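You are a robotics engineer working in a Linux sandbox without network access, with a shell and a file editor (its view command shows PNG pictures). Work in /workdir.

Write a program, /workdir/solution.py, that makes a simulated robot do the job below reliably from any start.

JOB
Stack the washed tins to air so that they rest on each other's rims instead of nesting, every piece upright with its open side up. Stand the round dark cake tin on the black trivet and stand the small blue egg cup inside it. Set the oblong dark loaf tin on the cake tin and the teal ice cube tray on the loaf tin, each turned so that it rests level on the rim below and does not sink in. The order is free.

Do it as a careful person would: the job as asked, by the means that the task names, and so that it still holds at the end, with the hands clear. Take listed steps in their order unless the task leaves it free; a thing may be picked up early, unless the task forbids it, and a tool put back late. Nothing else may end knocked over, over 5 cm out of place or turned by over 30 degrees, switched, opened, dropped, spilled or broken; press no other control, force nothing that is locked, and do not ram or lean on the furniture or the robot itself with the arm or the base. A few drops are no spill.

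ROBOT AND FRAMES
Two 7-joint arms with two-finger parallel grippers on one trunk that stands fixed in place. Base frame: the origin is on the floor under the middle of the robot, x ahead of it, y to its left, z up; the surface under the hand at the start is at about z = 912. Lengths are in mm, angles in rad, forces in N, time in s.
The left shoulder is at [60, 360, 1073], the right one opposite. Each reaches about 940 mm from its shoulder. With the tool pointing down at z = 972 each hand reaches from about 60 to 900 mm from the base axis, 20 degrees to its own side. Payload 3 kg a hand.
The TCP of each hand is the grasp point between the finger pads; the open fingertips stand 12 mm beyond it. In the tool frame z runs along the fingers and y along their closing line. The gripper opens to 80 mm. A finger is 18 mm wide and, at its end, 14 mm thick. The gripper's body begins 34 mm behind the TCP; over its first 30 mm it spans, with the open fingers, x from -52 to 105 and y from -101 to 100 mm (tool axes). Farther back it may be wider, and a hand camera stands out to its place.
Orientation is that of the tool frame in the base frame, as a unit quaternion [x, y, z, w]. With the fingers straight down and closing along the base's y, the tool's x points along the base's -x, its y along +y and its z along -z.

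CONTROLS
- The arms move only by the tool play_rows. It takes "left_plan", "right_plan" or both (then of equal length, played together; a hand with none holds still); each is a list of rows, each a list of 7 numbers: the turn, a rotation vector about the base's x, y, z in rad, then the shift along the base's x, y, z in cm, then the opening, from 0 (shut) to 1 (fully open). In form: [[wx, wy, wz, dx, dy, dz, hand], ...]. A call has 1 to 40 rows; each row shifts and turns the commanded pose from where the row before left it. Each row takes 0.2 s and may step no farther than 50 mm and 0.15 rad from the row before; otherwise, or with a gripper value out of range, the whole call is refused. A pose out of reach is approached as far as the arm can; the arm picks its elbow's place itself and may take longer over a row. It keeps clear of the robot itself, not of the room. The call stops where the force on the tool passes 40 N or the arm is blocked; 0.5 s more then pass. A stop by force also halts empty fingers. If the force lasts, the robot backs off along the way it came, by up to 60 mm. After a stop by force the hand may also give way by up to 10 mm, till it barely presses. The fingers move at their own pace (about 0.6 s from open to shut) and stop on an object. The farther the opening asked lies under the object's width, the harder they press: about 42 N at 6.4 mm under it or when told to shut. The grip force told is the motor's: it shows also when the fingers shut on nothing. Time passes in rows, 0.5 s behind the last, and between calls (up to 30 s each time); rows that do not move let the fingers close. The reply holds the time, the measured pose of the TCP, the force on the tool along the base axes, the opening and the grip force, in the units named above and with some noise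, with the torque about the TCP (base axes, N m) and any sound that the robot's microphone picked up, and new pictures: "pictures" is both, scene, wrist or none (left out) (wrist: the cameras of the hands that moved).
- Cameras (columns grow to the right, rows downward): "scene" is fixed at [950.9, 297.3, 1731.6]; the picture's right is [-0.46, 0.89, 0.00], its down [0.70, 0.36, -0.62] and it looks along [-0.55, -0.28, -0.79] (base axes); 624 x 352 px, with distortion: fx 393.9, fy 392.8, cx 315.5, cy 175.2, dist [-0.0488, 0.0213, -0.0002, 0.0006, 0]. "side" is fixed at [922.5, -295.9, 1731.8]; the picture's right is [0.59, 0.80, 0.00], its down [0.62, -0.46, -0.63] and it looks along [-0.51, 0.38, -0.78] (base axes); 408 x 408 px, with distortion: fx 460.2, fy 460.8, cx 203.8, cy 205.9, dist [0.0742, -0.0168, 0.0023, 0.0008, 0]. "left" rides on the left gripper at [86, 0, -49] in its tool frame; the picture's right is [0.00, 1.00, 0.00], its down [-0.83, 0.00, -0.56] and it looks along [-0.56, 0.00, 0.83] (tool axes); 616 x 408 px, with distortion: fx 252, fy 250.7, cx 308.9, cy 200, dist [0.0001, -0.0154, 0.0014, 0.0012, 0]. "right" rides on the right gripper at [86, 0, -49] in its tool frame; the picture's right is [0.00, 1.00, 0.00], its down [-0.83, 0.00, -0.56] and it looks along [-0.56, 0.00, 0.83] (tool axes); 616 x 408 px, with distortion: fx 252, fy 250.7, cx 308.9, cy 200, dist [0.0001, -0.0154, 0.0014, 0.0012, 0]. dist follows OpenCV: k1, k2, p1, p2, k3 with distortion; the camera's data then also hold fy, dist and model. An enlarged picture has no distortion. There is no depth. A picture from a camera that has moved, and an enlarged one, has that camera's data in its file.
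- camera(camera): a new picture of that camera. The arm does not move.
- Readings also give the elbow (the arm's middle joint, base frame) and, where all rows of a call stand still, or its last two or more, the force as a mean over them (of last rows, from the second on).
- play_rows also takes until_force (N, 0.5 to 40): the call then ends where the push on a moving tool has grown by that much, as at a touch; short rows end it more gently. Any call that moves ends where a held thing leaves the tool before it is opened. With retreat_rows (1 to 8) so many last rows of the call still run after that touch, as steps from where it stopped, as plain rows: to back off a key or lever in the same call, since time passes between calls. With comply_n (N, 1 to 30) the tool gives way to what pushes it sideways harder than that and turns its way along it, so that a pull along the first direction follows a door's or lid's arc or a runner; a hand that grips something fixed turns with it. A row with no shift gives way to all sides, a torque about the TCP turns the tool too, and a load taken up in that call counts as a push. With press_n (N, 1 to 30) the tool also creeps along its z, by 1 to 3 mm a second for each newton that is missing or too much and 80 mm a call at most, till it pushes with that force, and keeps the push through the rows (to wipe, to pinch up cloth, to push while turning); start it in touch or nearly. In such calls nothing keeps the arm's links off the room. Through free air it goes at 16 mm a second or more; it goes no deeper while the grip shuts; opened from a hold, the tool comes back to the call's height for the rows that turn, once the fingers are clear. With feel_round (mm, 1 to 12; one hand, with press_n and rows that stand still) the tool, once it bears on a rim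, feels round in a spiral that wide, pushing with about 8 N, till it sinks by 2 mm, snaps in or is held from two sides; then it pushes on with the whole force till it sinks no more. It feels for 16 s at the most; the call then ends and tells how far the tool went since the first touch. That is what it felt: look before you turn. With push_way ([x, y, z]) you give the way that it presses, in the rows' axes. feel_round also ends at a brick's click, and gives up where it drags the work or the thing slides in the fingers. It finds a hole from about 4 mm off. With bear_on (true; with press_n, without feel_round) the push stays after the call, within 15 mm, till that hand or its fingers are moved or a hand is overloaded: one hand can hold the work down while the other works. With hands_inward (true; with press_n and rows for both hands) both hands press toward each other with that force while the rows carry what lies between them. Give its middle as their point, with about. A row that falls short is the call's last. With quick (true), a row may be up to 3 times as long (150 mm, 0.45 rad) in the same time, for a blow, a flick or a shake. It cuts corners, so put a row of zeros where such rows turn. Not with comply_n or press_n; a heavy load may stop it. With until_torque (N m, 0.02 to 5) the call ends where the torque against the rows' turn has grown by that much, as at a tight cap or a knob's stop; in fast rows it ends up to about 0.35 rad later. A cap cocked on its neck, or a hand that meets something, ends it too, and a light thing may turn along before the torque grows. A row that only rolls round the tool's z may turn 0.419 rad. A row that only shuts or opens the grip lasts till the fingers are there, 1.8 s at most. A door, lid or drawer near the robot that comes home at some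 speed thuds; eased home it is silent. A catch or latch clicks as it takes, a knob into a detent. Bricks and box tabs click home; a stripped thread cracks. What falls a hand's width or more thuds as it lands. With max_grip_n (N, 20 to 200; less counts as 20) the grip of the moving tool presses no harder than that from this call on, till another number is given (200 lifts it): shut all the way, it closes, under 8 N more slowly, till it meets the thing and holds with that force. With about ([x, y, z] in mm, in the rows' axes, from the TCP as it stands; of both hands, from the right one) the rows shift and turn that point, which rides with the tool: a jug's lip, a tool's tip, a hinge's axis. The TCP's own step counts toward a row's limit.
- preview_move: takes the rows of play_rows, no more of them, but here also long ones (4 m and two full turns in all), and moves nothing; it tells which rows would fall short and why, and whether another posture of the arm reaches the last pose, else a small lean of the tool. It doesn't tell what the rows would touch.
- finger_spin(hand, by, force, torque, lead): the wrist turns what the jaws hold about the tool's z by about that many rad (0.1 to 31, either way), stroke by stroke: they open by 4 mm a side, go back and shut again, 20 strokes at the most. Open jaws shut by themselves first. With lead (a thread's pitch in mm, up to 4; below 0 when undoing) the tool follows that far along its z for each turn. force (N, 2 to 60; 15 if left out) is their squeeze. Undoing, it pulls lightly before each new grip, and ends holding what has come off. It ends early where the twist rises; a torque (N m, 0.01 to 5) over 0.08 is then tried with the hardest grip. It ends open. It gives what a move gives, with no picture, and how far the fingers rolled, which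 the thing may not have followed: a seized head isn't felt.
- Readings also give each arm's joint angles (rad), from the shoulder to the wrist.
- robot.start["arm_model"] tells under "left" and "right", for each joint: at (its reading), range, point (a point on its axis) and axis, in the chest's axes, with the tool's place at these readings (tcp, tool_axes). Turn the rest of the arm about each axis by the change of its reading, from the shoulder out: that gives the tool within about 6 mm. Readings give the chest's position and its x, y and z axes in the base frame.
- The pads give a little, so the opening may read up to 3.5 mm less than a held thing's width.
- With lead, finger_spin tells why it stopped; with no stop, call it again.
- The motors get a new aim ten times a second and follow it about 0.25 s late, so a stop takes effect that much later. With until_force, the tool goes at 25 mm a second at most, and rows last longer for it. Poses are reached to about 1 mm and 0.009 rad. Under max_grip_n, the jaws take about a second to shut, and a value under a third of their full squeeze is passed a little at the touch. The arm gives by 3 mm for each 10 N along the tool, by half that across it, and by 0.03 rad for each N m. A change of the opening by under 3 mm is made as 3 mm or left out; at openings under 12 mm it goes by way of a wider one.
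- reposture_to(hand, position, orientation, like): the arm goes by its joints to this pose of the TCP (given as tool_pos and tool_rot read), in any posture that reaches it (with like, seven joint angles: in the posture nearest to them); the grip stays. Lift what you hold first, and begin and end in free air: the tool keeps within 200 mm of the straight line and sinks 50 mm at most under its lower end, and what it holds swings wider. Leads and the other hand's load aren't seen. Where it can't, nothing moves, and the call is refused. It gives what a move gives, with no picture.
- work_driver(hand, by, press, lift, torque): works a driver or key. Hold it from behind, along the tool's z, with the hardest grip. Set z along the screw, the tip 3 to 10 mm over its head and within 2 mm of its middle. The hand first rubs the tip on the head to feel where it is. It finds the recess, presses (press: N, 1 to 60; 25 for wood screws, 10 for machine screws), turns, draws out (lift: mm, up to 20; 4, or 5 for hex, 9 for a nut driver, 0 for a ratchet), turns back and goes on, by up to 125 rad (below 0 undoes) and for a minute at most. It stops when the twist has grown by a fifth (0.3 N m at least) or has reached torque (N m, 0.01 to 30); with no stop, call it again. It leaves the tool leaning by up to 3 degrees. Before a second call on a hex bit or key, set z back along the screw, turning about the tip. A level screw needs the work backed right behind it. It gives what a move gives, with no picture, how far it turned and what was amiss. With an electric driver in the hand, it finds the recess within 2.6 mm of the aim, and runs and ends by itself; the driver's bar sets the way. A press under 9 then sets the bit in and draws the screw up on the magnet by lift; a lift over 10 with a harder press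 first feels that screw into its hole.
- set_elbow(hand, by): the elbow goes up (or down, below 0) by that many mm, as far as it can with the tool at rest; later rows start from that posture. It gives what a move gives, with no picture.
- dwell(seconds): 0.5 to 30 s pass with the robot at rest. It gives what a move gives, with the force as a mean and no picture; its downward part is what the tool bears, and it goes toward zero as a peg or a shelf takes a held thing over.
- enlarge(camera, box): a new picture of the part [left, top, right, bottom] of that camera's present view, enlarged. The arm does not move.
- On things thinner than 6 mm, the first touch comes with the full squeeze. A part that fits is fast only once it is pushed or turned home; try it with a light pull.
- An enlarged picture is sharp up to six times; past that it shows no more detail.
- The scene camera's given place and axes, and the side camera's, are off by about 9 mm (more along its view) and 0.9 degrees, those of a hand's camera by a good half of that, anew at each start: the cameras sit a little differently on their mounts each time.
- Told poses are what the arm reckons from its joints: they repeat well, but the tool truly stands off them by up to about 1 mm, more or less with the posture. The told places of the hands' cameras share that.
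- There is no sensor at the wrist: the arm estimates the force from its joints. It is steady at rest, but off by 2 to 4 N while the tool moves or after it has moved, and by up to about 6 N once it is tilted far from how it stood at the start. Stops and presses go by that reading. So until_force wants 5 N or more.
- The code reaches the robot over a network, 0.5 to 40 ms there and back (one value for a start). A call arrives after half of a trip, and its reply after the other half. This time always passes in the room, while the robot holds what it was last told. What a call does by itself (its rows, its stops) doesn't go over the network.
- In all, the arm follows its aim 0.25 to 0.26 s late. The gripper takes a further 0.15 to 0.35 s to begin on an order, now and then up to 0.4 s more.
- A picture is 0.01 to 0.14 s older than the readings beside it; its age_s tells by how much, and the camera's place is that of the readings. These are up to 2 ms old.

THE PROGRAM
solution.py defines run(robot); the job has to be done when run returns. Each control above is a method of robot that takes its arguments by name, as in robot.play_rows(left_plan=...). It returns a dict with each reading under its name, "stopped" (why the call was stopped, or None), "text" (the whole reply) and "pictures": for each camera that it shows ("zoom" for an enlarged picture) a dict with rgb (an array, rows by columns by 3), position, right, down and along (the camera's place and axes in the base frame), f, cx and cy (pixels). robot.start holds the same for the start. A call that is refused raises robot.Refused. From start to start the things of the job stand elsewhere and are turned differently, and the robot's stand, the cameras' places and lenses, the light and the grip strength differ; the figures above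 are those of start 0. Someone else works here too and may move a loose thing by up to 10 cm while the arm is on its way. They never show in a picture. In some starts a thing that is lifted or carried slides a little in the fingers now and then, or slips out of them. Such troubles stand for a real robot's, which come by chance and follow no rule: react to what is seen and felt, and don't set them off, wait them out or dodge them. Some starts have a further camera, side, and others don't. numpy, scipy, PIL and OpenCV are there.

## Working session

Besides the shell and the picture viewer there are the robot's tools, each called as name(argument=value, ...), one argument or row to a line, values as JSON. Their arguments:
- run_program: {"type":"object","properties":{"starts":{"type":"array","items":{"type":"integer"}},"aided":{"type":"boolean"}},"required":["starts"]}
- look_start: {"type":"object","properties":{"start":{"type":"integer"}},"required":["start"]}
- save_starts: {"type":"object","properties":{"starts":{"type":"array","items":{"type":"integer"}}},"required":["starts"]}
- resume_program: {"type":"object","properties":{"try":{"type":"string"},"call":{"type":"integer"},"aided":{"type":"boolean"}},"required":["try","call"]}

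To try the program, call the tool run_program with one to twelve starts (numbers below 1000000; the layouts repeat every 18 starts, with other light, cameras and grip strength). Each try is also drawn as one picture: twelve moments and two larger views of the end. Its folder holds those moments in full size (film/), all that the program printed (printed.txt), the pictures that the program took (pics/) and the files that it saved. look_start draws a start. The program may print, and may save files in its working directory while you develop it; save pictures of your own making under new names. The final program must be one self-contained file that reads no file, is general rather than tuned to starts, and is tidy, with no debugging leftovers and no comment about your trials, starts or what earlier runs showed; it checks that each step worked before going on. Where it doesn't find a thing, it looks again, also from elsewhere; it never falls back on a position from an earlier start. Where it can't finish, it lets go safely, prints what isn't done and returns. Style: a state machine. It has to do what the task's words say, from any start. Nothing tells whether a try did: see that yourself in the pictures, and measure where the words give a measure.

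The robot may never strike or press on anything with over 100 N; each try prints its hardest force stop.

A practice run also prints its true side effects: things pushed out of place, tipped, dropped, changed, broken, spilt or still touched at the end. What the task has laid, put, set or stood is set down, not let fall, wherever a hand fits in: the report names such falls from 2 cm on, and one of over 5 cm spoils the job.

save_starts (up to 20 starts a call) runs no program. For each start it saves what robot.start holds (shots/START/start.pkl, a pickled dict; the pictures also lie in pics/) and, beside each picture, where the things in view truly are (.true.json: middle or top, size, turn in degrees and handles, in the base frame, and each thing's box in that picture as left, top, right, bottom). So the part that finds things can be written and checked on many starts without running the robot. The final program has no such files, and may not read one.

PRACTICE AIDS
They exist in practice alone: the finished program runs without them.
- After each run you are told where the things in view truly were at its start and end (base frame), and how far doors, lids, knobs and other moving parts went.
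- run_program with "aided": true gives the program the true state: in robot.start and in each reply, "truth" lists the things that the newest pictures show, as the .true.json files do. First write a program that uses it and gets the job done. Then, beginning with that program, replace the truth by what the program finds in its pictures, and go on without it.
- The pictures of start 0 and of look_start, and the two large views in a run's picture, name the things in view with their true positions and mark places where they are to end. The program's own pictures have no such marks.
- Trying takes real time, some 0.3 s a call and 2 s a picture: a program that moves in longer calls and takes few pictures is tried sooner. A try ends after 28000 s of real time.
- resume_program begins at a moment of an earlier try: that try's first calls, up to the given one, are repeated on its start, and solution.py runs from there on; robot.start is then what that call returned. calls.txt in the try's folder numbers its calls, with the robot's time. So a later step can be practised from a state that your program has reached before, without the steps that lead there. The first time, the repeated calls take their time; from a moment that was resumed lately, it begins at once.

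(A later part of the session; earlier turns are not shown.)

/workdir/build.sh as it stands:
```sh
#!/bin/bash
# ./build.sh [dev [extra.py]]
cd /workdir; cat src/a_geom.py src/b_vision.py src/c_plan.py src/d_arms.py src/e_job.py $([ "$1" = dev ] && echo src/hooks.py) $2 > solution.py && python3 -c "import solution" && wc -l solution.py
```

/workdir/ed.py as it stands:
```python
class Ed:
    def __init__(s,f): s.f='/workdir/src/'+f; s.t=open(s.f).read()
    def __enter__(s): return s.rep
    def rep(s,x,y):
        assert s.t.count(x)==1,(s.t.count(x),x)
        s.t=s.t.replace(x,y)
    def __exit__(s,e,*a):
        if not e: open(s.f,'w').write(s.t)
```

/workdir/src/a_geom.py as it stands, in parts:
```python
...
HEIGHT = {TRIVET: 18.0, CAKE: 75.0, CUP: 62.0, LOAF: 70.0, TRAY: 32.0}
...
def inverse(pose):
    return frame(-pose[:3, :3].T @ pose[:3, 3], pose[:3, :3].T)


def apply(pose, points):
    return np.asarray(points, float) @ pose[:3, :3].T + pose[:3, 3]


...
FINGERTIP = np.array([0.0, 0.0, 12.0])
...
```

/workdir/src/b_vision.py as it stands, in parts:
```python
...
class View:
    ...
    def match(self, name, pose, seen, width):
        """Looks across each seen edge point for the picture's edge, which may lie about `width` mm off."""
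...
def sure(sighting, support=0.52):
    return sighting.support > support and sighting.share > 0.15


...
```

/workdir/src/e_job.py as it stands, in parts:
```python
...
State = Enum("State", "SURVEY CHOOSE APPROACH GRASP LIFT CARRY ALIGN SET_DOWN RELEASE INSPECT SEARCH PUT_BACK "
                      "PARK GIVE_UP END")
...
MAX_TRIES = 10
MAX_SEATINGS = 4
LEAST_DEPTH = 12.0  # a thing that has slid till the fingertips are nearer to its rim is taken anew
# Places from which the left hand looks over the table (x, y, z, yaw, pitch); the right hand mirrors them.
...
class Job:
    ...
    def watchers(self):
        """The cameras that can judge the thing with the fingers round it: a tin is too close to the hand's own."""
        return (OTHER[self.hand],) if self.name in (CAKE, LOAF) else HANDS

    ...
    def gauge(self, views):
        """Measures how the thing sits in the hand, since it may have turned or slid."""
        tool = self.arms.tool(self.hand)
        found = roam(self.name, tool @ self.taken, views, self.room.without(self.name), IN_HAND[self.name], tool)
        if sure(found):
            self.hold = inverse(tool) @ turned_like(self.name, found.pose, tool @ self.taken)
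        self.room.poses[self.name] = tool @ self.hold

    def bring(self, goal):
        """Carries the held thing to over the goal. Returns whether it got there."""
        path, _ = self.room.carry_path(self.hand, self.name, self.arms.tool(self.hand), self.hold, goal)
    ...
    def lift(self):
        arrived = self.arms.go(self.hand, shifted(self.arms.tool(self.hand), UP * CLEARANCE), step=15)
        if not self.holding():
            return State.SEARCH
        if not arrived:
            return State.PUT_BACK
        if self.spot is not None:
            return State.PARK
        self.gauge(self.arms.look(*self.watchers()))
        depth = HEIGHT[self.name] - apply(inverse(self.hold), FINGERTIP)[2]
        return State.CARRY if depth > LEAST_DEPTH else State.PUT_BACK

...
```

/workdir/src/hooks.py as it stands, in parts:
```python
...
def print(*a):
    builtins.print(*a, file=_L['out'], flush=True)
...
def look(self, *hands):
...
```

run_program(
  starts=[46,47,48,49,50,51,52,53,54,55,56,57],
  aided=true,
)

```text
start 46: the program ran to its end; ended at 205 s after 110 calls; force stops 0; side effects: none; picture: runs/016_start46/film.png
truly, at the start (base frame, mm): cake tin middle [530.0, 100.0, 949.0], turned 0.0 degrees; trivet middle [740.0, 100.0, 921.0], turned -90.0 degrees; egg cup middle [559.0, -387.0, 943.0], turned -159.0 degrees; loaf tin middle [632.0, 316.0, 947.0], turned 170.0 degrees; ice cube tray middle [574.0, -173.0, 928.0], turned -84.0 degrees; tea towel middle [618.0, 600.0, 915.0], its own corners [[493.0, 442.0, 913.0], [498.0, 443.0, 915.0], [497.0, 450.0, 916.0], [498.0, 454.0, 918.0]], 26% lying open; saucepan lid middle [953.0, -66.0, 1027.0], turned -130.0 degrees
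truly, at the end (base frame, mm): cake tin middle [739.0, 99.0, 967.0], turned 3.0 degrees; trivet middle [740.0, 100.0, 921.0], turned -90.0 degrees; egg cup middle [699.0, 74.0, 965.0], turned -98.0 degrees; loaf tin middle [739.0, 99.0, 1040.0], turned -159.0 degrees; ice cube tray middle [739.0, 102.0, 1091.0], turned -69.0 degrees
truly, parts that move: top left unit drawer slides from 0 (shut) to 600 (open) mm: 0 at the start, 0 to 0 on the way, 0 at the end; dial turns from 0 (shut) to 355 (open) degrees: 0 at the start, 0 to 0 on the way, 0 at the end

start 47: the program ran to its end; ended at 201 s after 110 calls; force stops 0; side effects: none; picture: runs/016_start47/film.png
truly, at the start (base frame, mm): cake tin middle [480.0, 100.0, 949.0], turned 0.0 degrees; trivet middle [690.0, 100.0, 921.0], turned -90.0 degrees; egg cup middle [639.0, -386.0, 943.0], turned 122.0 degrees; loaf tin middle [550.0, 320.0, 947.0], turned 0.0 degrees; ice cube tray middle [530.0, -90.0, 928.0], turned 0.0 degrees
truly, at the end (base frame, mm): cake tin middle [688.0, 98.0, 967.0], turned -1.0 degrees; trivet middle [690.0, 100.0, 921.0], turned -90.0 degrees; egg cup middle [651.0, 72.0, 965.0], turned 152.0 degrees; loaf tin middle [687.0, 96.0, 1040.0], turned -15.0 degrees; ice cube tray middle [688.0, 97.0, 1091.0], turned 75.0 degrees
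truly, parts that move: dishwasher program dial turns from 0 (shut) to 240 (open) degrees: 0 at the start, 0 to 0 on the way, 0 at the end; top left unit drawer slides from 0 (shut) to 600 (open) mm: 0 at the start, 0 to 0 on the way, 0 at the end; dial turns from 0 (shut) to 355 (open) degrees: 0 at the start, 0 to 0 on the way, 0 at the end; second left unit drawer slides from 0 (shut) to 600 (open) mm: 0 at the start, 0 to 0 on the way, 0 at the end

start 48: the program ran to its end; ended at 223 s after 119 calls; force stops 0; side effects: none; picture: runs/016_start48/film.png
truly, at the start (base frame, mm): cake tin middle [480.0, 50.0, 949.0], turned 0.0 degrees; trivet middle [690.0, 50.0, 921.0], turned -90.0 degrees; egg cup middle [522.0, -274.0, 943.0], turned 92.0 degrees; loaf tin middle [567.0, 254.0, 947.0], turned -171.0 degrees; ice cube tray middle [530.0, -140.0, 928.0], turned 0.0 degrees; saucepan lid middle [903.0, -116.0, 1027.0], turned -130.0 degrees; saucepan middle [850.0, -180.0, 961.0], turned -130.0 degrees; flask cup middle [1000.0, -319.0, 1144.0], turned -90.0 degrees; vacuum flask middle [1000.0, -319.0, 1038.0], turned -90.0 degrees
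truly, at the end (base frame, mm): cake tin middle [687.0, 47.0, 967.0], turned 22.0 degrees; trivet middle [690.0, 50.0, 921.0], turned -90.0 degrees; egg cup middle [675.0, 40.0, 965.0], turned 131.0 degrees; loaf tin middle [686.0, 44.0, 1040.0], turned 174.0 degrees; ice cube tray middle [686.0, 44.0, 1091.0], turned 84.0 degrees
truly, parts that move: dishwasher program dial turns from 0 (shut) to 240 (open) degrees: 0 at the start, 0 to 0 on the way, 0 at the end; dial turns from 0 (shut) to 355 (open) degrees: 0 at the start, 0 to 0 on the way, 0 at the end; second left unit drawer slides from 0 (shut) to 600 (open) mm: 0 at the start, 0 to 0 on the way, 0 at the end

start 49: the program ran to its end; ended at 201 s after 110 calls; force stops 0; side effects: none; picture: runs/016_start49/film.png
truly, at the start (base frame, mm): cake tin middle [473.0, 77.0, 949.0], turned -5.0 degrees; trivet middle [690.0, 50.0, 921.0], turned -90.0 degrees; egg cup middle [503.0, -429.0, 943.0], turned 34.0 degrees; loaf tin middle [569.0, 306.0, 947.0], turned 3.0 degrees; ice cube tray middle [530.0, -140.0, 928.0], turned 0.0 degrees
truly, at the end (base frame, mm): cake tin middle [687.0, 48.0, 967.0], turned -2.0 degrees; trivet middle [690.0, 50.0, 921.0], turned -90.0 degrees; egg cup middle [676.0, 39.0, 965.0], turned 64.0 degrees; loaf tin middle [686.0, 48.0, 1040.0], turned -12.0 degrees; ice cube tray middle [687.0, 48.0, 1091.0], turned 78.0 degrees
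truly, parts that move: dishwasher program dial turns from 0 (shut) to 240 (open) degrees: 0 at the start, 0 to 0 on the way, 0 at the end; top left unit drawer slides from 0 (shut) to 600 (open) mm: 0 at the start, 0 to 0 on the way, 0 at the end; dial turns from 0 (shut) to 355 (open) degrees: 0 at the start, 0 to 0 on the way, 0 at the end; second left unit drawer slides from 0 (shut) to 600 (open) mm: 0 at the start, 0 to 0 on the way, 0 at the end

start 50: the program ran to its end; ended at 217 s after 120 calls; force stops 0; side effects: none; picture: runs/016_start50/film.png
truly, at the start (base frame, mm): cake tin middle [480.0, 50.0, 949.0], turned 0.0 degrees; trivet middle [690.0, 50.0, 921.0], turned -90.0 degrees; egg cup middle [499.0, -416.0, 943.0], turned -129.0 degrees; loaf tin middle [593.0, 286.0, 947.0], turned -7.0 degrees; ice cube tray middle [529.0, -222.0, 928.0], turned -48.0 degrees; saucepan lid middle [903.0, -116.0, 1027.0], turned -130.0 degrees; saucepan middle [850.0, -180.0, 961.0], turned -130.0 degrees; tea towel middle [568.0, 550.0, 915.0], its own corners [[443.0, 392.0, 913.0], [448.0, 393.0, 915.0], [447.0, 400.0, 916.0], [447.0, 405.0, 918.0]], 26% lying open; colander middle [890.0, 380.0, 974.0], turned -80.0 degrees; flask cup middle [1000.0, -319.0, 1144.0], turned -90.0 degrees
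truly, at the end (base frame, mm): cake tin middle [688.0, 47.0, 967.0], turned 21.0 degrees; trivet middle [690.0, 50.0, 921.0], turned -90.0 degrees; egg cup middle [675.0, 33.0, 965.0], turned -105.0 degrees; loaf tin middle [688.0, 44.0, 1040.0], turned -7.0 degrees; ice cube tray middle [689.0, 41.0, 1091.0], turned -98.0 degrees
truly, parts that move: dishwasher program dial turns from 0 (shut) to 240 (open) degrees: 0 at the start, 0 to 0 on the way, 0 at the end; top left unit drawer slides from 0 (shut) to 600 (open) mm: 0 at the start, 0 to 0 on the way, 0 at the end; dial turns from 0 (shut) to 355 (open) degrees: 0 at the start, 0 to 0 on the way, 0 at the end; second left unit drawer slides from 0 (shut) to 600 (open) mm: 0 at the start, 0 to 0 on the way, 0 at the end

start 51: the program ran to its end; ended at 247 s after 137 calls; force stops 0; side effects: none; picture: runs/016_start51/film.png
truly, at the start (base frame, mm): cake tin middle [530.0, 50.0, 949.0], turned 0.0 degrees; trivet middle [740.0, 50.0, 921.0], turned -90.0 degrees; egg cup middle [517.0, -338.0, 943.0], turned 169.0 degrees; loaf tin middle [600.0, 270.0, 947.0], turned 0.0 degrees; ice cube tray middle [580.0, -140.0, 928.0], turned 0.0 degrees; tea towel middle [618.0, 550.0, 915.0], its own corners [[493.0, 392.0, 913.0], [498.0, 393.0, 915.0], [497.0, 400.0, 916.0], [498.0, 404.0, 918.0]], 26% lying open
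truly, at the end (base frame, mm): cake tin middle [739.0, 48.0, 967.0], turned 15.0 degrees; trivet middle [740.0, 50.0, 921.0], turned -90.0 degrees; egg cup middle [702.0, 23.0, 965.0], turned -161.0 degrees; loaf tin middle [739.0, 48.0, 1040.0], turned -150.0 degrees; ice cube tray middle [739.0, 48.0, 1091.0], turned -59.0 degrees
truly, parts that move: dishwasher program dial turns from 0 (shut) to 240 (open) degrees: 0 at the start, 0 to 0 on the way, 0 at the end; top left unit drawer slides from 0 (shut) to 600 (open) mm: 0 at the start, 0 to 0 on the way, 0 at the end; dial turns from 0 (shut) to 355 (open) degrees: 0 at the start, 0 to 0 on the way, 0 at the end; second left unit drawer slides from 0 (shut) to 600 (open) mm: 0 at the start, 0 to 0 on the way, 0 at the end

start 52: the program ran to its end; ended at 229 s after 120 calls; force stops 0; side effects: none; picture: runs/016_start52/film.png
truly, at the start (base frame, mm): cake tin middle [530.0, 100.0, 949.0], turned 0.0 degrees; trivet middle [740.0, 100.0, 921.0], turned -90.0 degrees; egg cup middle [521.0, -314.0, 943.0], turned 161.0 degrees; loaf tin middle [622.0, 305.0, 947.0], turned 7.0 degrees; ice cube tray middle [551.0, -159.0, 928.0], turned -159.0 degrees
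truly, at the end (base frame, mm): cake tin middle [739.0, 99.0, 967.0], turned 15.0 degrees; trivet middle [740.0, 100.0, 921.0], turned -90.0 degrees; egg cup middle [700.0, 72.0, 965.0], turned -139.0 degrees; loaf tin middle [739.0, 97.0, 1040.0], turned 22.0 degrees; ice cube tray middle [740.0, 97.0, 1091.0], turned -68.0 degrees
truly, parts that move: dishwasher program dial turns from 0 (shut) to 240 (open) degrees: 0 at the start, 0 to 0 on the way, 0 at the end; dial turns from 0 (shut) to 355 (open) degrees: 0 at the start, 0 to 0 on the way, 0 at the end; top left unit drawer slides from 0 (shut) to 600 (open) mm: 0 at the start, 0 to 0 on the way, 0 at the end; second left unit drawer slides from 0 (shut) to 600 (open) mm: 0 at the start, 0 to 0 on the way, 0 at the end

start 53: the program ran to its end; ended at 196 s after 110 calls; force stops 0; side effects: none; picture: runs/016_start53/film.png
truly, at the start (base frame, mm): cake tin middle [480.0, 50.0, 949.0], turned 0.0 degrees; trivet middle [690.0, 50.0, 921.0], turned -90.0 degrees; egg cup middle [582.0, -241.0, 943.0], turned -77.0 degrees; loaf tin middle [533.0, 253.0, 947.0], turned -2.0 degrees; ice cube tray middle [425.0, -259.0, 928.0], turned -86.0 degrees; saucepan lid middle [903.0, -116.0, 1027.0], turned -130.0 degrees; saucepan middle [850.0, -180.0, 961.0], turned -130.0 degrees
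truly, at the end (base frame, mm): cake tin middle [689.0, 48.0, 967.0], turned 14.0 degrees; trivet middle [690.0, 50.0, 921.0], turned -90.0 degrees; egg cup middle [677.0, 40.0, 965.0], turned -46.0 degrees; loaf tin middle [689.0, 46.0, 1040.0], turned -16.0 degrees; ice cube tray middle [688.0, 44.0, 1091.0], turned -107.0 degrees
truly, parts that move: top left unit drawer slides from 0 (shut) to 600 (open) mm: 0 at the start, 0 to 0 on the way, 0 at the end; dial turns from 0 (shut) to 355 (open) degrees: 0 at the start, 0 to 0 on the way, 0 at the end

start 54: the program ran to its end; ended at 216 s after 119 calls; force stops 0; side effects: none; picture: runs/016_start54/film.png
truly, at the start (base frame, mm): cake tin middle [455.0, 100.0, 949.0], turned -91.0 degrees; trivet middle [690.0, 100.0, 921.0], turned -90.0 degrees; egg cup middle [514.0, -315.0, 943.0], turned -93.0 degrees; loaf tin middle [550.0, 320.0, 947.0], turned 0.0 degrees; ice cube tray middle [513.0, -97.0, 928.0], turned -178.0 degrees; saucepan lid middle [903.0, -66.0, 1027.0], turned -130.0 degrees; saucepan middle [850.0, -130.0, 961.0], turned -130.0 degrees; flask cup middle [1000.0, -270.0, 1144.0], turned -90.0 degrees; vacuum flask middle [1000.0, -270.0, 1038.0], turned -90.0 degrees; colander middle [890.0, 430.0, 974.0], turned -80.0 degrees
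truly, at the end (base frame, mm): cake tin middle [686.0, 97.0, 967.0], turned -109.0 degrees; trivet middle [690.0, 100.0, 921.0], turned -90.0 degrees; egg cup middle [649.0, 71.0, 965.0], turned -63.0 degrees; loaf tin middle [684.0, 94.0, 1040.0], turned -14.0 degrees; ice cube tray middle [683.0, 94.0, 1091.0], turned -104.0 degrees
truly, parts that move: top left unit drawer slides from 0 (shut) to 600 (open) mm: 0 at the start, 0 to 0 on the way, 0 at the end; dial turns from 0 (shut) to 355 (open) degrees: 0 at the start, 0 to 0 on the way, 0 at the end

start 55: the program ran to its end; ended at 235 s after 127 calls; force stops 0; side effects: none; picture: runs/016_start55/film.png
truly, at the start (base frame, mm): cake tin middle [530.0, 100.0, 949.0], turned 0.0 degrees; trivet middle [740.0, 100.0, 921.0], turned -90.0 degrees; egg cup middle [640.0, -204.0, 943.0], turned -161.0 degrees; loaf tin middle [590.0, 304.0, 947.0], turned -7.0 degrees; ice cube tray middle [580.0, -90.0, 928.0], turned 0.0 degrees; tea towel middle [618.0, 600.0, 915.0], its own corners [[493.0, 442.0, 913.0], [498.0, 443.0, 915.0], [497.0, 450.0, 916.0], [497.0, 455.0, 918.0]], 26% lying open
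truly, at the end (base frame, mm): cake tin middle [738.0, 97.0, 967.0], turned 19.0 degrees; trivet middle [740.0, 100.0, 921.0], turned -90.0 degrees; egg cup middle [698.0, 71.0, 965.0], turned -94.0 degrees; loaf tin middle [736.0, 95.0, 1040.0], turned 23.0 degrees; ice cube tray middle [736.0, 98.0, 1091.0], turned -66.0 degrees
truly, parts that move: top left unit drawer slides from 0 (shut) to 600 (open) mm: 0 at the start, 0 to 0 on the way, 0 at the end; dial turns from 0 (shut) to 355 (open) degrees: 0 at the start, 0 to 0 on the way, 0 at the end

start 56: the program ran to its end; ended at 201 s after 110 calls; force stops 0; side effects: none; picture: runs/016_start56/film.png
truly, at the start (base frame, mm): cake tin middle [530.0, 0.0, 949.0], turned 0.0 degrees; trivet middle [740.0, 0.0, 921.0], turned -90.0 degrees; egg cup middle [573.0, -454.0, 943.0], turned -82.0 degrees; loaf tin middle [536.0, 233.0, 947.0], turned 14.0 degrees; ice cube tray middle [580.0, -190.0, 928.0], turned 0.0 degrees; tea towel middle [618.0, 500.0, 915.0], its own corners [[493.0, 342.0, 913.0], [498.0, 343.0, 915.0], [497.0, 350.0, 916.0], [498.0, 354.0, 918.0]], 26% lying open
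truly, at the end (base frame, mm): cake tin middle [739.0, -3.0, 967.0], turned 12.0 degrees; trivet middle [740.0, 0.0, 921.0], turned -90.0 degrees; egg cup middle [714.0, -20.0, 965.0], turned -53.0 degrees; loaf tin middle [742.0, -2.0, 1040.0], turned 119.0 degrees; ice cube tray middle [742.0, -4.0, 1091.0], turned 29.0 degrees
truly, parts that move: top left unit drawer slides from 0 (shut) to 600 (open) mm: 0 at the start, 0 to 0 on the way, 0 at the end; dial turns from 0 (shut) to 355 (open) degrees: 0 at the start, 0 to 0 on the way, 0 at the end; second left unit drawer slides from 0 (shut) to 600 (open) mm: 0 at the start, 0 to 0 on the way, 0 at the end

start 57: the program ran to its end; ended at 199 s after 110 calls; force stops 0; side effects: none; picture: runs/016_start57/film.png
truly, at the start (base frame, mm): cake tin middle [430.0, 50.0, 949.0], turned 0.0 degrees; trivet middle [640.0, 50.0, 921.0], turned -90.0 degrees; egg cup middle [360.0, -330.0, 943.0], turned -21.0 degrees; loaf tin middle [450.0, 264.0, 947.0], turned 176.0 degrees; ice cube tray middle [480.0, -140.0, 928.0], turned 0.0 degrees; flask cup middle [950.0, -320.0, 1144.0], turned -90.0 degrees; saucepan lid middle [853.0, -116.0, 1027.0], turned -130.0 degrees; saucepan middle [800.0, -180.0, 961.0], turned -130.0 degrees; vacuum flask middle [950.0, -320.0, 1038.0], turned -90.0 degrees; colander middle [840.0, 380.0, 974.0], turned -80.0 degrees; tea towel middle [518.0, 550.0, 915.0], its own corners [[393.0, 392.0, 913.0], [398.0, 393.0, 915.0], [397.0, 400.0, 916.0], [398.0, 405.0, 918.0]], 26% lying open
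truly, at the end (base frame, mm): cake tin middle [640.0, 46.0, 967.0], turned 12.0 degrees; trivet middle [640.0, 50.0, 921.0], turned -90.0 degrees; egg cup middle [627.0, 37.0, 965.0], turned 40.0 degrees; loaf tin middle [639.0, 45.0, 1040.0], turned 161.0 degrees; ice cube tray middle [638.0, 44.0, 1091.0], turned 71.0 degrees
truly, parts that move: dial turns from 0 (shut) to 355 (open) degrees: 0 at the start, 0 to 0 on the way, 0 at the end; dishwasher program dial turns from 0 (shut) to 240 (open) degrees: 0 at the start, 0 to 0 on the way, 0 at the end
```

```bash
cd /workdir && python3 digest.py 016 5 0.5 | cut -c1-170; grep -h "^ *w " runs/016*/out.txt runs/012*/out.txt | wc -l
```

```text
== 016_start46
== 016_start47
   SET_DOWN egg cup #17 | roam egg cup sup 0.74 share 0.14 err [0.8, 0.5, 1.1] yaw 0.0 tilt 0.2/0
== 016_start48
   APPROACH egg cup #12 | !! MOVED egg cup [522.0, -274.0, 943.0] -> [550.0, -362.0, 943.0] yaw 92.0 101.0 tilt 0 (in work: egg cup)
== 016_start49
== 016_start50
   APPROACH egg cup #12 | !! MOVED egg cup [499.0, -416.0, 943.0] -> [597.0, -433.0, 943.0] yaw -129.0 -138.0 tilt 0 (in work: egg cup)
   ALIGN egg cup #19 | roam egg cup sup 0.68 share 1.04 err [-0.7, 5.6, -0.2] yaw 0.0 tilt 1.5/5
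                     | w 47.6 slide [-3.7, 0.8, 11.8] [-0.1, -1.2, -0.1]
== 016_start51
   APPROACH cake tin #3 | !! MOVED cake tin [530.0, 50.0, 949.0] -> [532.0, 20.0, 949.0] yaw 0.0 0.0 tilt 0 (in work: cake tin)
   CARRY ice cube tray #36 | move {'left': [-175.2, -220.4, -78.3]} SHORT stopped in row 4 (left hand): the held thing left the tool (force)
   SEARCH ice cube tray #37 | The ice cube tray slipped out of the fingers.
                            | !! MOVED ice cube tray [580.0, -140.0, 966.0] -> [570.0, -141.0, 928.0] yaw 0.0 1.0 tilt 0 (in work: ice cube tray)
== 016_start52
   APPROACH cake tin #3 | !! MOVED cake tin [530.0, 100.0, 949.0] -> [540.0, 49.0, 949.0] yaw 0.0 0.0 tilt 0 (in work: cake tin)
== 016_start53
   LIFT cake tin #5 | roam cake tin sup 0.64 share 0.77 err [-2.8, -0.8, 6.2] yaw 0.0 tilt 4.4/2
                    | w 4.5 slide [-6.0, 1.3, -9.1] [4.1, -0.5, 0.0]
   ALIGN cake tin #7 | sight trivet sup 0.49 share 0.17 err [-1.8, -2.8, 1.1] yaw -0.2 tilt 0.2/0
== 016_start54
   APPROACH cake tin #3 | !! MOVED cake tin [455.0, 100.0, 949.0] -> [474.0, 76.0, 949.0] yaw -91.0 -91.0 tilt 0 (in work: cake tin)
== 016_start55
   LIFT cake tin #5 | w 5.7 slide [2.7, 0.2, 13.7] [5.8, -0.5, -0.2]
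   ALIGN cake tin #7 | w 4.4 slide [4.7, 0.3, 12.2] [1.6, -0.0, -0.2]
   LIFT ice cube tray #32 | roam ice cube tray sup 0.45 share 0.86 err [1.0, -0.1, 30.2] yaw -0.0 tilt 2.7/3
   CARRY ice cube tray #33 | move {'left': [-178.6, -217.6, -156.2]} SHORT stopped in row 1 (left hand): the held thing left the tool (force)
   SEARCH ice cube tray #34 | The ice cube tray slipped out of the fingers.
                            | !! MOVED ice cube tray [577.0, -88.0, 934.0] -> [576.0, -88.0, 928.0] yaw 0.0 0.0 tilt 0 (in work: ice cube tray)
== 016_start56
== 016_start57
506
```

```bash
cd /workdir && sed -n '/^GRASP ice cube tray #31/,/^SEARCH/p' runs/016_start55/out.txt | cut -c1-150; python3 - <<'EOF'
import glob,re,numpy as np,collections
R=collections.defaultdict(list)
for f in glob.glob('runs/0[01][0-9]_*/out.txt'):
    if int(f[5:8]) not in (10,12,14,16): continue
    st=None
    for l in open(f):
        m=re.match(r'([A-Z_]+) ',l)
        if m: st=m[1]
        m=re.match(r'\s+roam (.*) sup ([\d.]+) share ([\d.]+) err \[(.*)\]',l)
        if m: R[st,m[1]].append((float(m[2]),float(m[3]),round(float(np.linalg.norm(eval(m[4]))),1)))
for k,v in sorted(R.items()):
    v.sort(); print(k,len(v),v[:3],'maxerr',max(x[2] for x in v))
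EOF
```

```text
GRASP ice cube tray #31 t 181.5
     sight ice cube tray sup 0.86 share 0.83 err [1.0, 1.0, 0.1] yaw 0.2 tilt 0.1/0
     w 4.7 slide [-0.6, 0.2, 0.1] [0.3, 0.2, 0.1] F [1.4, -1.7, 0.3]
LIFT ice cube tray #32 t 186.6
     roam ice cube tray sup 0.45 share 0.86 err [1.0, -0.1, 30.2] yaw -0.0 tilt 2.7/3
     w 5.7 slide [-0.6, 0.2, 0.1] [0.3, 0.2, 0.1] F [0.2, -2.6, -2.3]
CARRY ice cube tray #33 t 187.7
     move {'left': [-178.6, -217.6, -156.2]} SHORT stopped in row 1 (left hand): the held thing left the tool; the commanded pose is now the measured 
     w 0.0 slide [-0.6, 0.2, 0.1] [0.3, 0.2, 0.1] F [0.6, -1.4, -1.2]
SEARCH ice cube tray #34 t 188.9
('ALIGN', 'cake tin') 28 [(0.67, 0.83, 2.2), (0.69, 0.74, 3.3), (0.71, 0.69, 2.1)] maxerr 3.8
('ALIGN', 'egg cup') 28 [(0.57, 0.8, 3.2), (0.57, 1.14, 1.3), (0.62, 1.1, 1.3)] maxerr 5.6
('ALIGN', 'ice cube tray') 28 [(0.65, 0.88, 0.5), (0.68, 0.66, 2.2), (0.69, 0.81, 2.1)] maxerr 3.4
('ALIGN', 'loaf tin') 28 [(0.62, 0.41, 1.4), (0.67, 0.76, 1.4), (0.71, 0.77, 2.3)] maxerr 5.4
('INSPECT', 'cake tin') 28 [(0.74, 1.99, 0.6), (0.74, 1.99, 2.0), (0.75, 1.99, 1.6)] maxerr 2.5
('INSPECT', 'egg cup') 28 [(0.74, 1.75, 0.6), (0.8, 1.83, 2.3), (0.8, 1.85, 1.3)] maxerr 3.3
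('INSPECT', 'ice cube tray') 28 [(0.76, 2.0, 0.8), (0.76, 2.0, 1.3), (0.76, 2.0, 2.5)] maxerr 3.6
('INSPECT', 'loaf tin') 28 [(0.74, 2.0, 1.0), (0.75, 2.0, 1.4), (0.75, 2.0, 1.7)] maxerr 2.5
('LIFT', 'cake tin') 28 [(0.63, 0.82, 3.1), (0.64, 0.74, 6.4), (0.64, 0.77, 6.8)] maxerr 6.8
('LIFT', 'egg cup') 32 [(0.79, 0.7, 1.5), (0.8, 1.08, 2.1), (0.83, 0.64, 2.1)] maxerr 4.1
('LIFT', 'ice cube tray') 30 [(0.45, 0.86, 30.2), (0.73, 0.81, 1.0), (0.74, 0.76, 1.1)] maxerr 30.2
('LIFT', 'loaf tin') 28 [(0.63, 0.75, 3.6), (0.64, 0.76, 3.4), (0.67, 0.49, 6.4)] maxerr 10.3
('SET_DOWN', 'cake tin') 28 [(0.69, 0.73, 5.4), (0.7, 0.81, 1.9), (0.73, 0.69, 3.5)] maxerr 5.4
('SET_DOWN', 'egg cup') 28 [(0.74, 0.14, 1.4), (0.75, 1.0, 2.2), (0.79, 0.22, 2.3)] maxerr 3.4
('SET_DOWN', 'ice cube tray') 28 [(0.65, 0.88, 1.2), (0.69, 0.79, 1.3), (0.71, 0.67, 1.9)] maxerr 2.9
('SET_DOWN', 'loaf tin') 28 [(0.6, 0.4, 2.2), (0.69, 0.76, 1.6), (0.7, 0.78, 1.7)] maxerr 5.5
```

```bash
cd /workdir && python3 - <<'EOF'
from ed import Ed
with Ed('e_job.py') as rep:
    rep('''        """Measures how the thing sits in the hand, since it may have turned or slid."""
''', '''        """Measures how the thing sits in the hand, since it may have turned or slid.
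        Returns False if it plainly is nowhere near its first hold."""
''')
    rep('''        self.room.poses[self.name] = tool @ self.hold

''', '''        self.room.poses[self.name] = tool @ self.hold
        return sure(found) or found.share < 0.3

''')
    rep('''        self.gauge(self.arms.look(*self.watchers()))
        depth = HEIGHT[self.name] - apply(inverse(self.hold), FINGERTIP)[2]
''', '''        if not self.gauge(self.arms.look(*self.watchers())) and self.tries[self.name] <= WARY_TRIES:
            return State.PUT_BACK
        depth = HEIGHT[self.name] - apply(inverse(self.hold), FINGERTIP)[2]
''')
    rep('''MAX_SEATINGS = 4
''', '''WARY_TRIES = 4  # after so many, a lifted thing that the cameras cannot make out is carried by feel
MAX_SEATINGS = 4
''')
EOF
./build.sh dev
```

```text
1536 solution.py
```

run_program(
  starts=[58,59,60,61,62,63,64,65,66,67,68,69],
  aided=true,
)

```text
start 58: the program ran to its end; ended at 210 s after 110 calls; force stops 0; side effects: none; picture: runs/017_start58/film.png
truly, at the start (base frame, mm): cake tin middle [530.0, 50.0, 949.0], turned 0.0 degrees; trivet middle [740.0, 50.0, 921.0], turned -90.0 degrees; egg cup middle [532.0, -247.0, 943.0], turned 3.0 degrees; loaf tin middle [528.0, 273.0, 947.0], turned -178.0 degrees; ice cube tray middle [580.0, -140.0, 928.0], turned 0.0 degrees; dishwasher program dial middle [435.0, -95.0, 795.0], turned to 0.0 degrees (shut 0.0, open 240.0); tea towel middle [618.0, 550.0, 915.0], its own corners [[493.0, 392.0, 913.0], [498.0, 393.0, 915.0], [497.0, 400.0, 916.0], [498.0, 404.0, 918.0]], 26% lying open; dishwasher power button middle [444.0, -35.0, 789.0], slid to -0.0 (shut 0.0, open 2.0)
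truly, at the end (base frame, mm): cake tin middle [738.0, 47.0, 967.0], turned -2.0 degrees; trivet middle [740.0, 50.0, 921.0], turned -90.0 degrees; egg cup middle [701.0, 21.0, 965.0], turned -27.0 degrees; loaf tin middle [737.0, 45.0, 1040.0], turned -163.0 degrees; ice cube tray middle [735.0, 43.0, 1091.0], turned -73.0 degrees
truly, parts that move: dishwasher program dial turns from 0 (shut) to 240 (open) degrees: 0 at the start, 0 to 0 on the way, 0 at the end; dishwasher power button slides from 0 (shut) to 2 (open) mm: -0 at the start, -0 to -0 on the way, -0 at the end; top left unit drawer slides from 0 (shut) to 600 (open) mm: 0 at the start, 0 to 0 on the way, 0 at the end; dial turns from 0 (shut) to 355 (open) degrees: 0 at the start, 0 to 0 on the way, 0 at the end; second left unit drawer slides from 0 (shut) to 600 (open) mm: 0 at the start, 0 to 0 on the way, 0 at the end

start 59: the program ran to its end; ended at 216 s after 110 calls; force stops 0; side effects: none; picture: runs/017_start59/film.png
truly, at the start (base frame, mm): cake tin middle [530.0, 0.0, 949.0], turned 0.0 degrees; trivet middle [740.0, 0.0, 921.0], turned -90.0 degrees; egg cup middle [780.0, -466.0, 943.0], turned 20.0 degrees; loaf tin middle [600.0, 220.0, 947.0], turned 0.0 degrees; ice cube tray middle [534.0, -200.0, 928.0], turned 12.0 degrees
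truly, at the end (base frame, mm): cake tin middle [740.0, -2.0, 967.0], turned 16.0 degrees; trivet middle [740.0, 0.0, 921.0], turned -90.0 degrees; egg cup middle [702.0, -27.0, 965.0], turned 15.0 degrees; loaf tin middle [740.0, 0.0, 1040.0], turned -60.0 degrees; ice cube tray middle [740.0, 0.0, 1091.0], turned 30.0 degrees
truly, parts that move: top left unit drawer slides from 0 (shut) to 600 (open) mm: 0 at the start, 0 to 0 on the way, 0 at the end; dial turns from 0 (shut) to 355 (open) degrees: 0 at the start, 0 to 0 on the way, 0 at the end

start 60: the program ran to its end; ended at 213 s after 110 calls; force stops 0; side effects: none; picture: runs/017_start60/film.png
truly, at the start (base frame, mm): cake tin middle [530.0, 100.0, 949.0], turned 0.0 degrees; trivet middle [740.0, 100.0, 921.0], turned -90.0 degrees; egg cup middle [467.0, -329.0, 943.0], turned -71.0 degrees; loaf tin middle [631.0, 323.0, 947.0], turned 158.0 degrees; ice cube tray middle [580.0, -90.0, 928.0], turned 0.0 degrees; saucepan lid middle [953.0, -66.0, 1027.0], turned -130.0 degrees; flask cup middle [1050.0, -270.0, 1144.0], turned -90.0 degrees; saucepan middle [900.0, -130.0, 961.0], turned -130.0 degrees; vacuum flask middle [1050.0, -270.0, 1038.0], turned -90.0 degrees
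truly, at the end (base frame, mm): cake tin middle [738.0, 98.0, 967.0], turned 5.0 degrees; trivet middle [740.0, 100.0, 921.0], turned -90.0 degrees; egg cup middle [700.0, 73.0, 965.0], turned -11.0 degrees; loaf tin middle [737.0, 95.0, 1040.0], turned -156.0 degrees; ice cube tray middle [737.0, 95.0, 1091.0], turned -66.0 degrees
truly, parts that move: top left unit drawer slides from 0 (shut) to 600 (open) mm: 0 at the start, 0 to 0 on the way, 0 at the end; dial turns from 0 (shut) to 355 (open) degrees: 0 at the start, 0 to 0 on the way, 0 at the end

start 61: the program ran to its end; ended at 210 s after 110 calls; force stops 0; side effects: none; picture: runs/017_start61/film.png
truly, at the start (base frame, mm): cake tin middle [480.0, 100.0, 949.0], turned 0.0 degrees; trivet middle [690.0, 100.0, 921.0], turned -90.0 degrees; egg cup middle [576.0, -255.0, 943.0], turned 107.0 degrees; loaf tin middle [550.0, 320.0, 947.0], turned 0.0 degrees; ice cube tray middle [516.0, -99.0, 928.0], turned 3.0 degrees; saucepan lid middle [903.0, -66.0, 1027.0], turned -130.0 degrees; saucepan middle [850.0, -130.0, 961.0], turned -130.0 degrees; flask cup middle [1000.0, -270.0, 1144.0], turned -90.0 degrees; vacuum flask middle [1000.0, -270.0, 1038.0], turned -90.0 degrees; sink plug middle [970.0, -350.0, 927.0], turned -90.0 degrees; dial middle [1010.0, 0.0, 960.0], turned to 0.0 degrees (shut 0.0, open 355.0)
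truly, at the end (base frame, mm): cake tin middle [689.0, 98.0, 967.0], turned -1.0 degrees; trivet middle [690.0, 100.0, 921.0], turned -90.0 degrees; egg cup middle [651.0, 72.0, 965.0], turned 136.0 degrees; loaf tin middle [688.0, 96.0, 1040.0], turned -15.0 degrees; ice cube tray middle [689.0, 98.0, 1091.0], turned 75.0 degrees
truly, parts that move: dial turns from 0 (shut) to 355 (open) degrees: 0 at the start, 0 to 0 on the way, 0 at the end; dishwasher program dial turns from 0 (shut) to 240 (open) degrees: 0 at the start, 0 to 0 on the way, 0 at the end; top left unit drawer slides from 0 (shut) to 600 (open) mm: 0 at the start, 0 to 0 on the way, 0 at the end; second left unit drawer slides from 0 (shut) to 600 (open) mm: 0 at the start, 0 to 0 on the way, 0 at the end

start 62: the program ran to its end; ended at 216 s after 111 calls; force stops 0; side effects: none; picture: runs/017_start62/film.png
truly, at the start (base frame, mm): cake tin middle [530.0, 50.0, 949.0], turned 0.0 degrees; trivet middle [740.0, 50.0, 921.0], turned -90.0 degrees; egg cup middle [649.0, -415.0, 943.0], turned -70.0 degrees; loaf tin middle [600.0, 270.0, 947.0], turned 0.0 degrees; ice cube tray middle [532.0, -267.0, 928.0], turned -94.0 degrees; tea towel middle [618.0, 550.0, 915.0], its own corners [[493.0, 392.0, 913.0], [498.0, 393.0, 915.0], [497.0, 400.0, 916.0], [497.0, 405.0, 918.0]], 26% lying open
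truly, at the end (base frame, mm): cake tin middle [737.0, 49.0, 967.0], turned -2.0 degrees; trivet middle [740.0, 50.0, 921.0], turned -90.0 degrees; egg cup middle [698.0, 23.0, 965.0], turned -41.0 degrees; loaf tin middle [737.0, 48.0, 1040.0], turned -106.0 degrees; ice cube tray middle [735.0, 48.0, 1091.0], turned -1.0 degrees
truly, parts that move: top left unit drawer slides from 0 (shut) to 600 (open) mm: 0 at the start, 0 to 0 on the way, 0 at the end; dial turns from 0 (shut) to 355 (open) degrees: 0 at the start, 0 to 0 on the way, 0 at the end

start 63: the program ran to its end; ended at 216 s after 110 calls; force stops 0; side effects: none; picture: runs/017_start63/film.png
truly, at the start (base frame, mm): cake tin middle [514.0, 28.0, 949.0], turned -178.0 degrees; trivet middle [740.0, 0.0, 921.0], turned -90.0 degrees; egg cup middle [557.0, -296.0, 943.0], turned -123.0 degrees; loaf tin middle [550.0, 223.0, 947.0], turned 2.0 degrees; ice cube tray middle [580.0, -190.0, 928.0], turned 0.0 degrees; tea towel middle [618.0, 500.0, 915.0], its own corners [[493.0, 342.0, 913.0], [498.0, 343.0, 915.0], [497.0, 350.0, 916.0], [497.0, 355.0, 918.0]], 26% lying open; saucepan lid middle [953.0, -166.0, 1027.0], turned -130.0 degrees
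truly, at the end (base frame, mm): cake tin middle [738.0, -1.0, 967.0], turned -159.0 degrees; trivet middle [740.0, 0.0, 921.0], turned -90.0 degrees; egg cup middle [712.0, -19.0, 965.0], turned -124.0 degrees; loaf tin middle [737.0, -1.0, 1040.0], turned -58.0 degrees; ice cube tray middle [737.0, -1.0, 1091.0], turned 32.0 degrees
truly, parts that move: dial turns from 0 (shut) to 355 (open) degrees: 0 at the start, 0 to 0 on the way, 0 at the end; top left unit drawer slides from 0 (shut) to 600 (open) mm: 0 at the start, 0 to 0 on the way, 0 at the end; second left unit drawer slides from 0 (shut) to 600 (open) mm: 0 at the start, 0 to 0 on the way, 0 at the end

start 64: the program ran to its end; ended at 241 s after 124 calls; force stops 0; side effects: none; picture: runs/017_start64/film.png
truly, at the start (base frame, mm): cake tin middle [530.0, 100.0, 949.0], turned 0.0 degrees; trivet middle [740.0, 100.0, 921.0], turned -90.0 degrees; egg cup middle [559.0, -387.0, 943.0], turned -159.0 degrees; loaf tin middle [632.0, 316.0, 947.0], turned 170.0 degrees; ice cube tray middle [574.0, -173.0, 928.0], turned -84.0 degrees; saucepan lid middle [953.0, -66.0, 1027.0], turned -130.0 degrees; saucepan middle [900.0, -130.0, 961.0], turned -130.0 degrees; flask cup middle [1050.0, -270.0, 1144.0], turned -90.0 degrees; vacuum flask middle [1050.0, -270.0, 1038.0], turned -90.0 degrees
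truly, at the end (base frame, mm): cake tin middle [738.0, 97.0, 967.0], turned 5.0 degrees; trivet middle [740.0, 100.0, 921.0], turned -90.0 degrees; egg cup middle [697.0, 69.0, 965.0], turned -99.0 degrees; loaf tin middle [738.0, 94.0, 1040.0], turned -160.0 degrees; ice cube tray middle [738.0, 95.0, 1091.0], turned -69.0 degrees
truly, parts that move: top left unit drawer slides from 0 (shut) to 600 (open) mm: 0 at the start, 0 to 0 on the way, 0 at the end; dial turns from 0 (shut) to 355 (open) degrees: 0 at the start, 0 to 0 on the way, 0 at the end; second left unit drawer slides from 0 (shut) to 600 (open) mm: 0 at the start, 0 to 0 on the way, 0 at the end; dishwasher program dial turns from 0 (shut) to 240 (open) degrees: 0 at the start, 0 to 0 on the way, 0 at the end

start 65: the program ran to its end; ended at 213 s after 110 calls; force stops 0; side effects: none; picture: runs/017_start65/film.png
truly, at the start (base frame, mm): cake tin middle [480.0, 100.0, 949.0], turned 0.0 degrees; trivet middle [690.0, 100.0, 921.0], turned -90.0 degrees; egg cup middle [639.0, -386.0, 943.0], turned 122.0 degrees; loaf tin middle [550.0, 320.0, 947.0], turned 0.0 degrees; ice cube tray middle [530.0, -90.0, 928.0], turned 0.0 degrees; saucepan lid middle [903.0, -66.0, 1027.0], turned -130.0 degrees; saucepan middle [850.0, -130.0, 961.0], turned -130.0 degrees; flask cup middle [1000.0, -270.0, 1144.0], turned -90.0 degrees; vacuum flask middle [1000.0, -270.0, 1038.0], turned -90.0 degrees
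truly, at the end (base frame, mm): cake tin middle [689.0, 98.0, 967.0], turned -5.0 degrees; trivet middle [690.0, 100.0, 921.0], turned -90.0 degrees; egg cup middle [652.0, 74.0, 965.0], turned 153.0 degrees; loaf tin middle [691.0, 97.0, 1040.0], turned -14.0 degrees; ice cube tray middle [690.0, 99.0, 1091.0], turned 76.0 degrees
truly, parts that move: dial turns from 0 (shut) to 355 (open) degrees: 0 at the start, 0 to 0 on the way, 0 at the end; second left unit drawer slides from 0 (shut) to 600 (open) mm: 0 at the start, 0 to 0 on the way, 0 at the end

start 66: the program ran to its end; ended at 214 s after 110 calls; force stops 0; side effects: none; picture: runs/017_start66/film.png
truly, at the start (base frame, mm): cake tin middle [480.0, 50.0, 949.0], turned 0.0 degrees; trivet middle [690.0, 50.0, 921.0], turned -90.0 degrees; egg cup middle [522.0, -274.0, 943.0], turned 92.0 degrees; loaf tin middle [567.0, 254.0, 947.0], turned -171.0 degrees; ice cube tray middle [530.0, -140.0, 928.0], turned 0.0 degrees; flask cup middle [1000.0, -319.0, 1144.0], turned -90.0 degrees; saucepan lid middle [903.0, -116.0, 1027.0], turned -130.0 degrees; tea towel middle [568.0, 550.0, 915.0], its own corners [[443.0, 392.0, 913.0], [448.0, 393.0, 915.0], [447.0, 400.0, 916.0], [447.0, 405.0, 918.0]], 26% lying open; saucepan middle [850.0, -180.0, 961.0], turned -130.0 degrees; vacuum flask middle [1000.0, -319.0, 1038.0], turned -90.0 degrees; colander middle [890.0, 380.0, 974.0], turned -80.0 degrees
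truly, at the end (base frame, mm): cake tin middle [688.0, 48.0, 967.0], turned 15.0 degrees; trivet middle [690.0, 50.0, 921.0], turned -90.0 degrees; egg cup middle [676.0, 42.0, 965.0], turned 122.0 degrees; loaf tin middle [688.0, 48.0, 1040.0], turned 174.0 degrees; ice cube tray middle [688.0, 50.0, 1091.0], turned 85.0 degrees
truly, parts that move: top left unit drawer slides from 0 (shut) to 600 (open) mm: 0 at the start, 0 to 0 on the way, 0 at the end; dial turns from 0 (shut) to 355 (open) degrees: 0 at the start, 0 to 0 on the way, 0 at the end

start 67: the program ran to its end; ended at 251 s after 127 calls; force stops 0; side effects: none; picture: runs/017_start67/film.png
truly, at the start (base frame, mm): cake tin middle [473.0, 77.0, 949.0], turned -5.0 degrees; trivet middle [690.0, 50.0, 921.0], turned -90.0 degrees; egg cup middle [503.0, -429.0, 943.0], turned 34.0 degrees; loaf tin middle [569.0, 306.0, 947.0], turned 3.0 degrees; ice cube tray middle [530.0, -140.0, 928.0], turned 0.0 degrees; saucepan lid middle [903.0, -116.0, 1027.0], turned -130.0 degrees; flask cup middle [1000.0, -320.0, 1144.0], turned -90.0 degrees; saucepan middle [850.0, -180.0, 961.0], turned -130.0 degrees; vacuum flask middle [1000.0, -320.0, 1038.0], turned -90.0 degrees
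truly, at the end (base frame, mm): cake tin middle [687.0, 47.0, 967.0], turned -3.0 degrees; trivet middle [690.0, 50.0, 921.0], turned -90.0 degrees; egg cup middle [674.0, 40.0, 965.0], turned 64.0 degrees; loaf tin middle [686.0, 45.0, 1040.0], turned -12.0 degrees; ice cube tray middle [687.0, 47.0, 1091.0], turned 79.0 degrees
truly, parts that move: top left unit drawer slides from 0 (shut) to 600 (open) mm: 0 at the start, 0 to 0 on the way, 0 at the end; dial turns from 0 (shut) to 355 (open) degrees: 0 at the start, 0 to 0 on the way, 0 at the end

start 68: the program ran to its end; ended at 214 s after 110 calls; force stops 0; side effects: none; picture: runs/017_start68/film.png
truly, at the start (base frame, mm): cake tin middle [480.0, 50.0, 949.0], turned 0.0 degrees; trivet middle [690.0, 50.0, 921.0], turned -90.0 degrees; egg cup middle [499.0, -416.0, 943.0], turned -129.0 degrees; loaf tin middle [593.0, 286.0, 947.0], turned -8.0 degrees; ice cube tray middle [529.0, -222.0, 928.0], turned -48.0 degrees; colander middle [890.0, 380.0, 974.0], turned -80.0 degrees; tea towel middle [568.0, 550.0, 915.0], its own corners [[443.0, 392.0, 913.0], [448.0, 393.0, 915.0], [447.0, 400.0, 916.0], [448.0, 404.0, 918.0]], 26% lying open
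truly, at the end (base frame, mm): cake tin middle [689.0, 46.0, 967.0], turned 20.0 degrees; trivet middle [690.0, 50.0, 921.0], turned -90.0 degrees; egg cup middle [677.0, 37.0, 965.0], turned -100.0 degrees; loaf tin middle [688.0, 44.0, 1040.0], turned -8.0 degrees; ice cube tray middle [689.0, 41.0, 1091.0], turned -98.0 degrees
truly, parts that move: top left unit drawer slides from 0 (shut) to 600 (open) mm: 0 at the start, 0 to 0 on the way, 0 at the end; dial turns from 0 (shut) to 355 (open) degrees: 0 at the start, 0 to 0 on the way, 0 at the end

start 69: the program ran to its end; ended at 243 s after 127 calls; force stops 0; side effects: none; picture: runs/017_start69/film.png
truly, at the start (base frame, mm): cake tin middle [530.0, 50.0, 949.0], turned 0.0 degrees; trivet middle [740.0, 50.0, 921.0], turned -90.0 degrees; egg cup middle [517.0, -338.0, 943.0], turned 169.0 degrees; loaf tin middle [600.0, 270.0, 947.0], turned 0.0 degrees; ice cube tray middle [580.0, -140.0, 928.0], turned 0.0 degrees; tea towel middle [618.0, 550.0, 915.0], its own corners [[493.0, 392.0, 913.0], [498.0, 393.0, 915.0], [497.0, 400.0, 916.0], [498.0, 404.0, 918.0]], 26% lying open; colander middle [940.0, 380.0, 974.0], turned -80.0 degrees; saucepan lid middle [953.0, -116.0, 1027.0], turned -130.0 degrees
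truly, at the end (base frame, mm): cake tin middle [739.0, 47.0, 967.0], turned -2.0 degrees; trivet middle [740.0, 50.0, 921.0], turned -90.0 degrees; egg cup middle [700.0, 21.0, 965.0], turned -162.0 degrees; loaf tin middle [739.0, 45.0, 1040.0], turned -150.0 degrees; ice cube tray middle [740.0, 46.0, 1091.0], turned -59.0 degrees
truly, parts that move: top left unit drawer slides from 0 (shut) to 600 (open) mm: 0 at the start, 0 to 0 on the way, 0 at the end; dial turns from 0 (shut) to 355 (open) degrees: 0 at the start, 0 to 0 on the way, 0 at the end
```

```bash
cd /workdir && python3 digest.py 017 6 0.5 | cut -c1-170; grep -h -A1 "^CHOOSE" runs/017*/out.txt runs/016*/out.txt | grep cost | awk '{for(i=1;i<=NF;i++) if($i=="cost") print $(i+1), $1,$2}' | sort -n | tail -8
```

```text
== 017_start58
== 017_start59
   LIFT cake tin #5 | w 4.8 slide [0.0, 0.3, 13.3] [-6.9, -0.7, -0.1]
   ALIGN cake tin #7 | w 4.1 slide [-0.1, 0.5, 12.9] [-5.3, -0.4, -0.1]
== 017_start60
== 017_start61
   ALIGN cake tin #7 | sight trivet sup 0.44 share 0.17 err [0.6, -3.5, 1.5] yaw -0.3 tilt 0.2/0
== 017_start62
   SET_DOWN loaf tin #26 | move {'left': [0.4, 0.2, 18.5]} SHORT stopped
                         | move {'left': [0.0, -0.0, 15.7]} SHORT stoppe
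== 017_start63
== 017_start64
   LIFT ice cube tray #32 | move {'left': [-0.3, 0.2, -0.2]} ok stopped in row 3 (left hand): the held thing left the tool (force)
   SEARCH ice cube tray #33 | The ice cube tray slipped out of the fingers.
                            | !! MOVED ice cube tray [574.0, -173.0, 928.0] -> [573.0, -168.0, 928.0] yaw -84.0 -84.0 tilt 0 (in work: ice cube tray)
== 017_start65
   ALIGN cake tin #7 | sight trivet sup 0.49 share 0.18 err [-2.4, -3.9, 0.6] yaw -0.2 tilt 0.2/0
== 017_start66
== 017_start67
   CARRY ice cube tray #33 | move {'left': [-156.3, -185.2, -73.5]} SHORT stopped in row 4 (left hand): the held thing left the tool (force)
   SEARCH ice cube tray #34 | The ice cube tray slipped out of the fingers.
                            | !! MOVED ice cube tray [530.0, -140.0, 966.0] -> [532.0, -146.0, 928.0] yaw 0.0 5.0 tilt 0 (in work: ice cube tray)
== 017_start68
== 017_start69
   CARRY ice cube tray #33 | move {'left': [-174.6, -214.7, -85.8]} SHORT stopped in row 4 (left hand): the held thing left the tool (force)
   SEARCH ice cube tray #34 | The ice cube tray slipped out of the fingers.
                            | !! MOVED ice cube tray [580.0, -139.0, 966.0] -> [571.0, -152.0, 928.0] yaw 0.0 0.0 tilt 0 (in work: ice cube tray)
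5.6 ice cube
5.7 ice cube
6.4 ice cube
8.0 egg cup
8.2 egg cup
8.2 egg cup
8.2 egg cup
8.3 egg cup
```

```bash
cd /workdir && ./build.sh && awk 'length>120' solution.py | wc -l && grep -n "open(\|pickle\|truth" solution.py; md5sum solution.py; cp solution.py solution_clean_v1.py
```

```text
1457 solution.py
0
bd84ab1aa2c86b4c3fbadda8fcfaa550  solution.py
```

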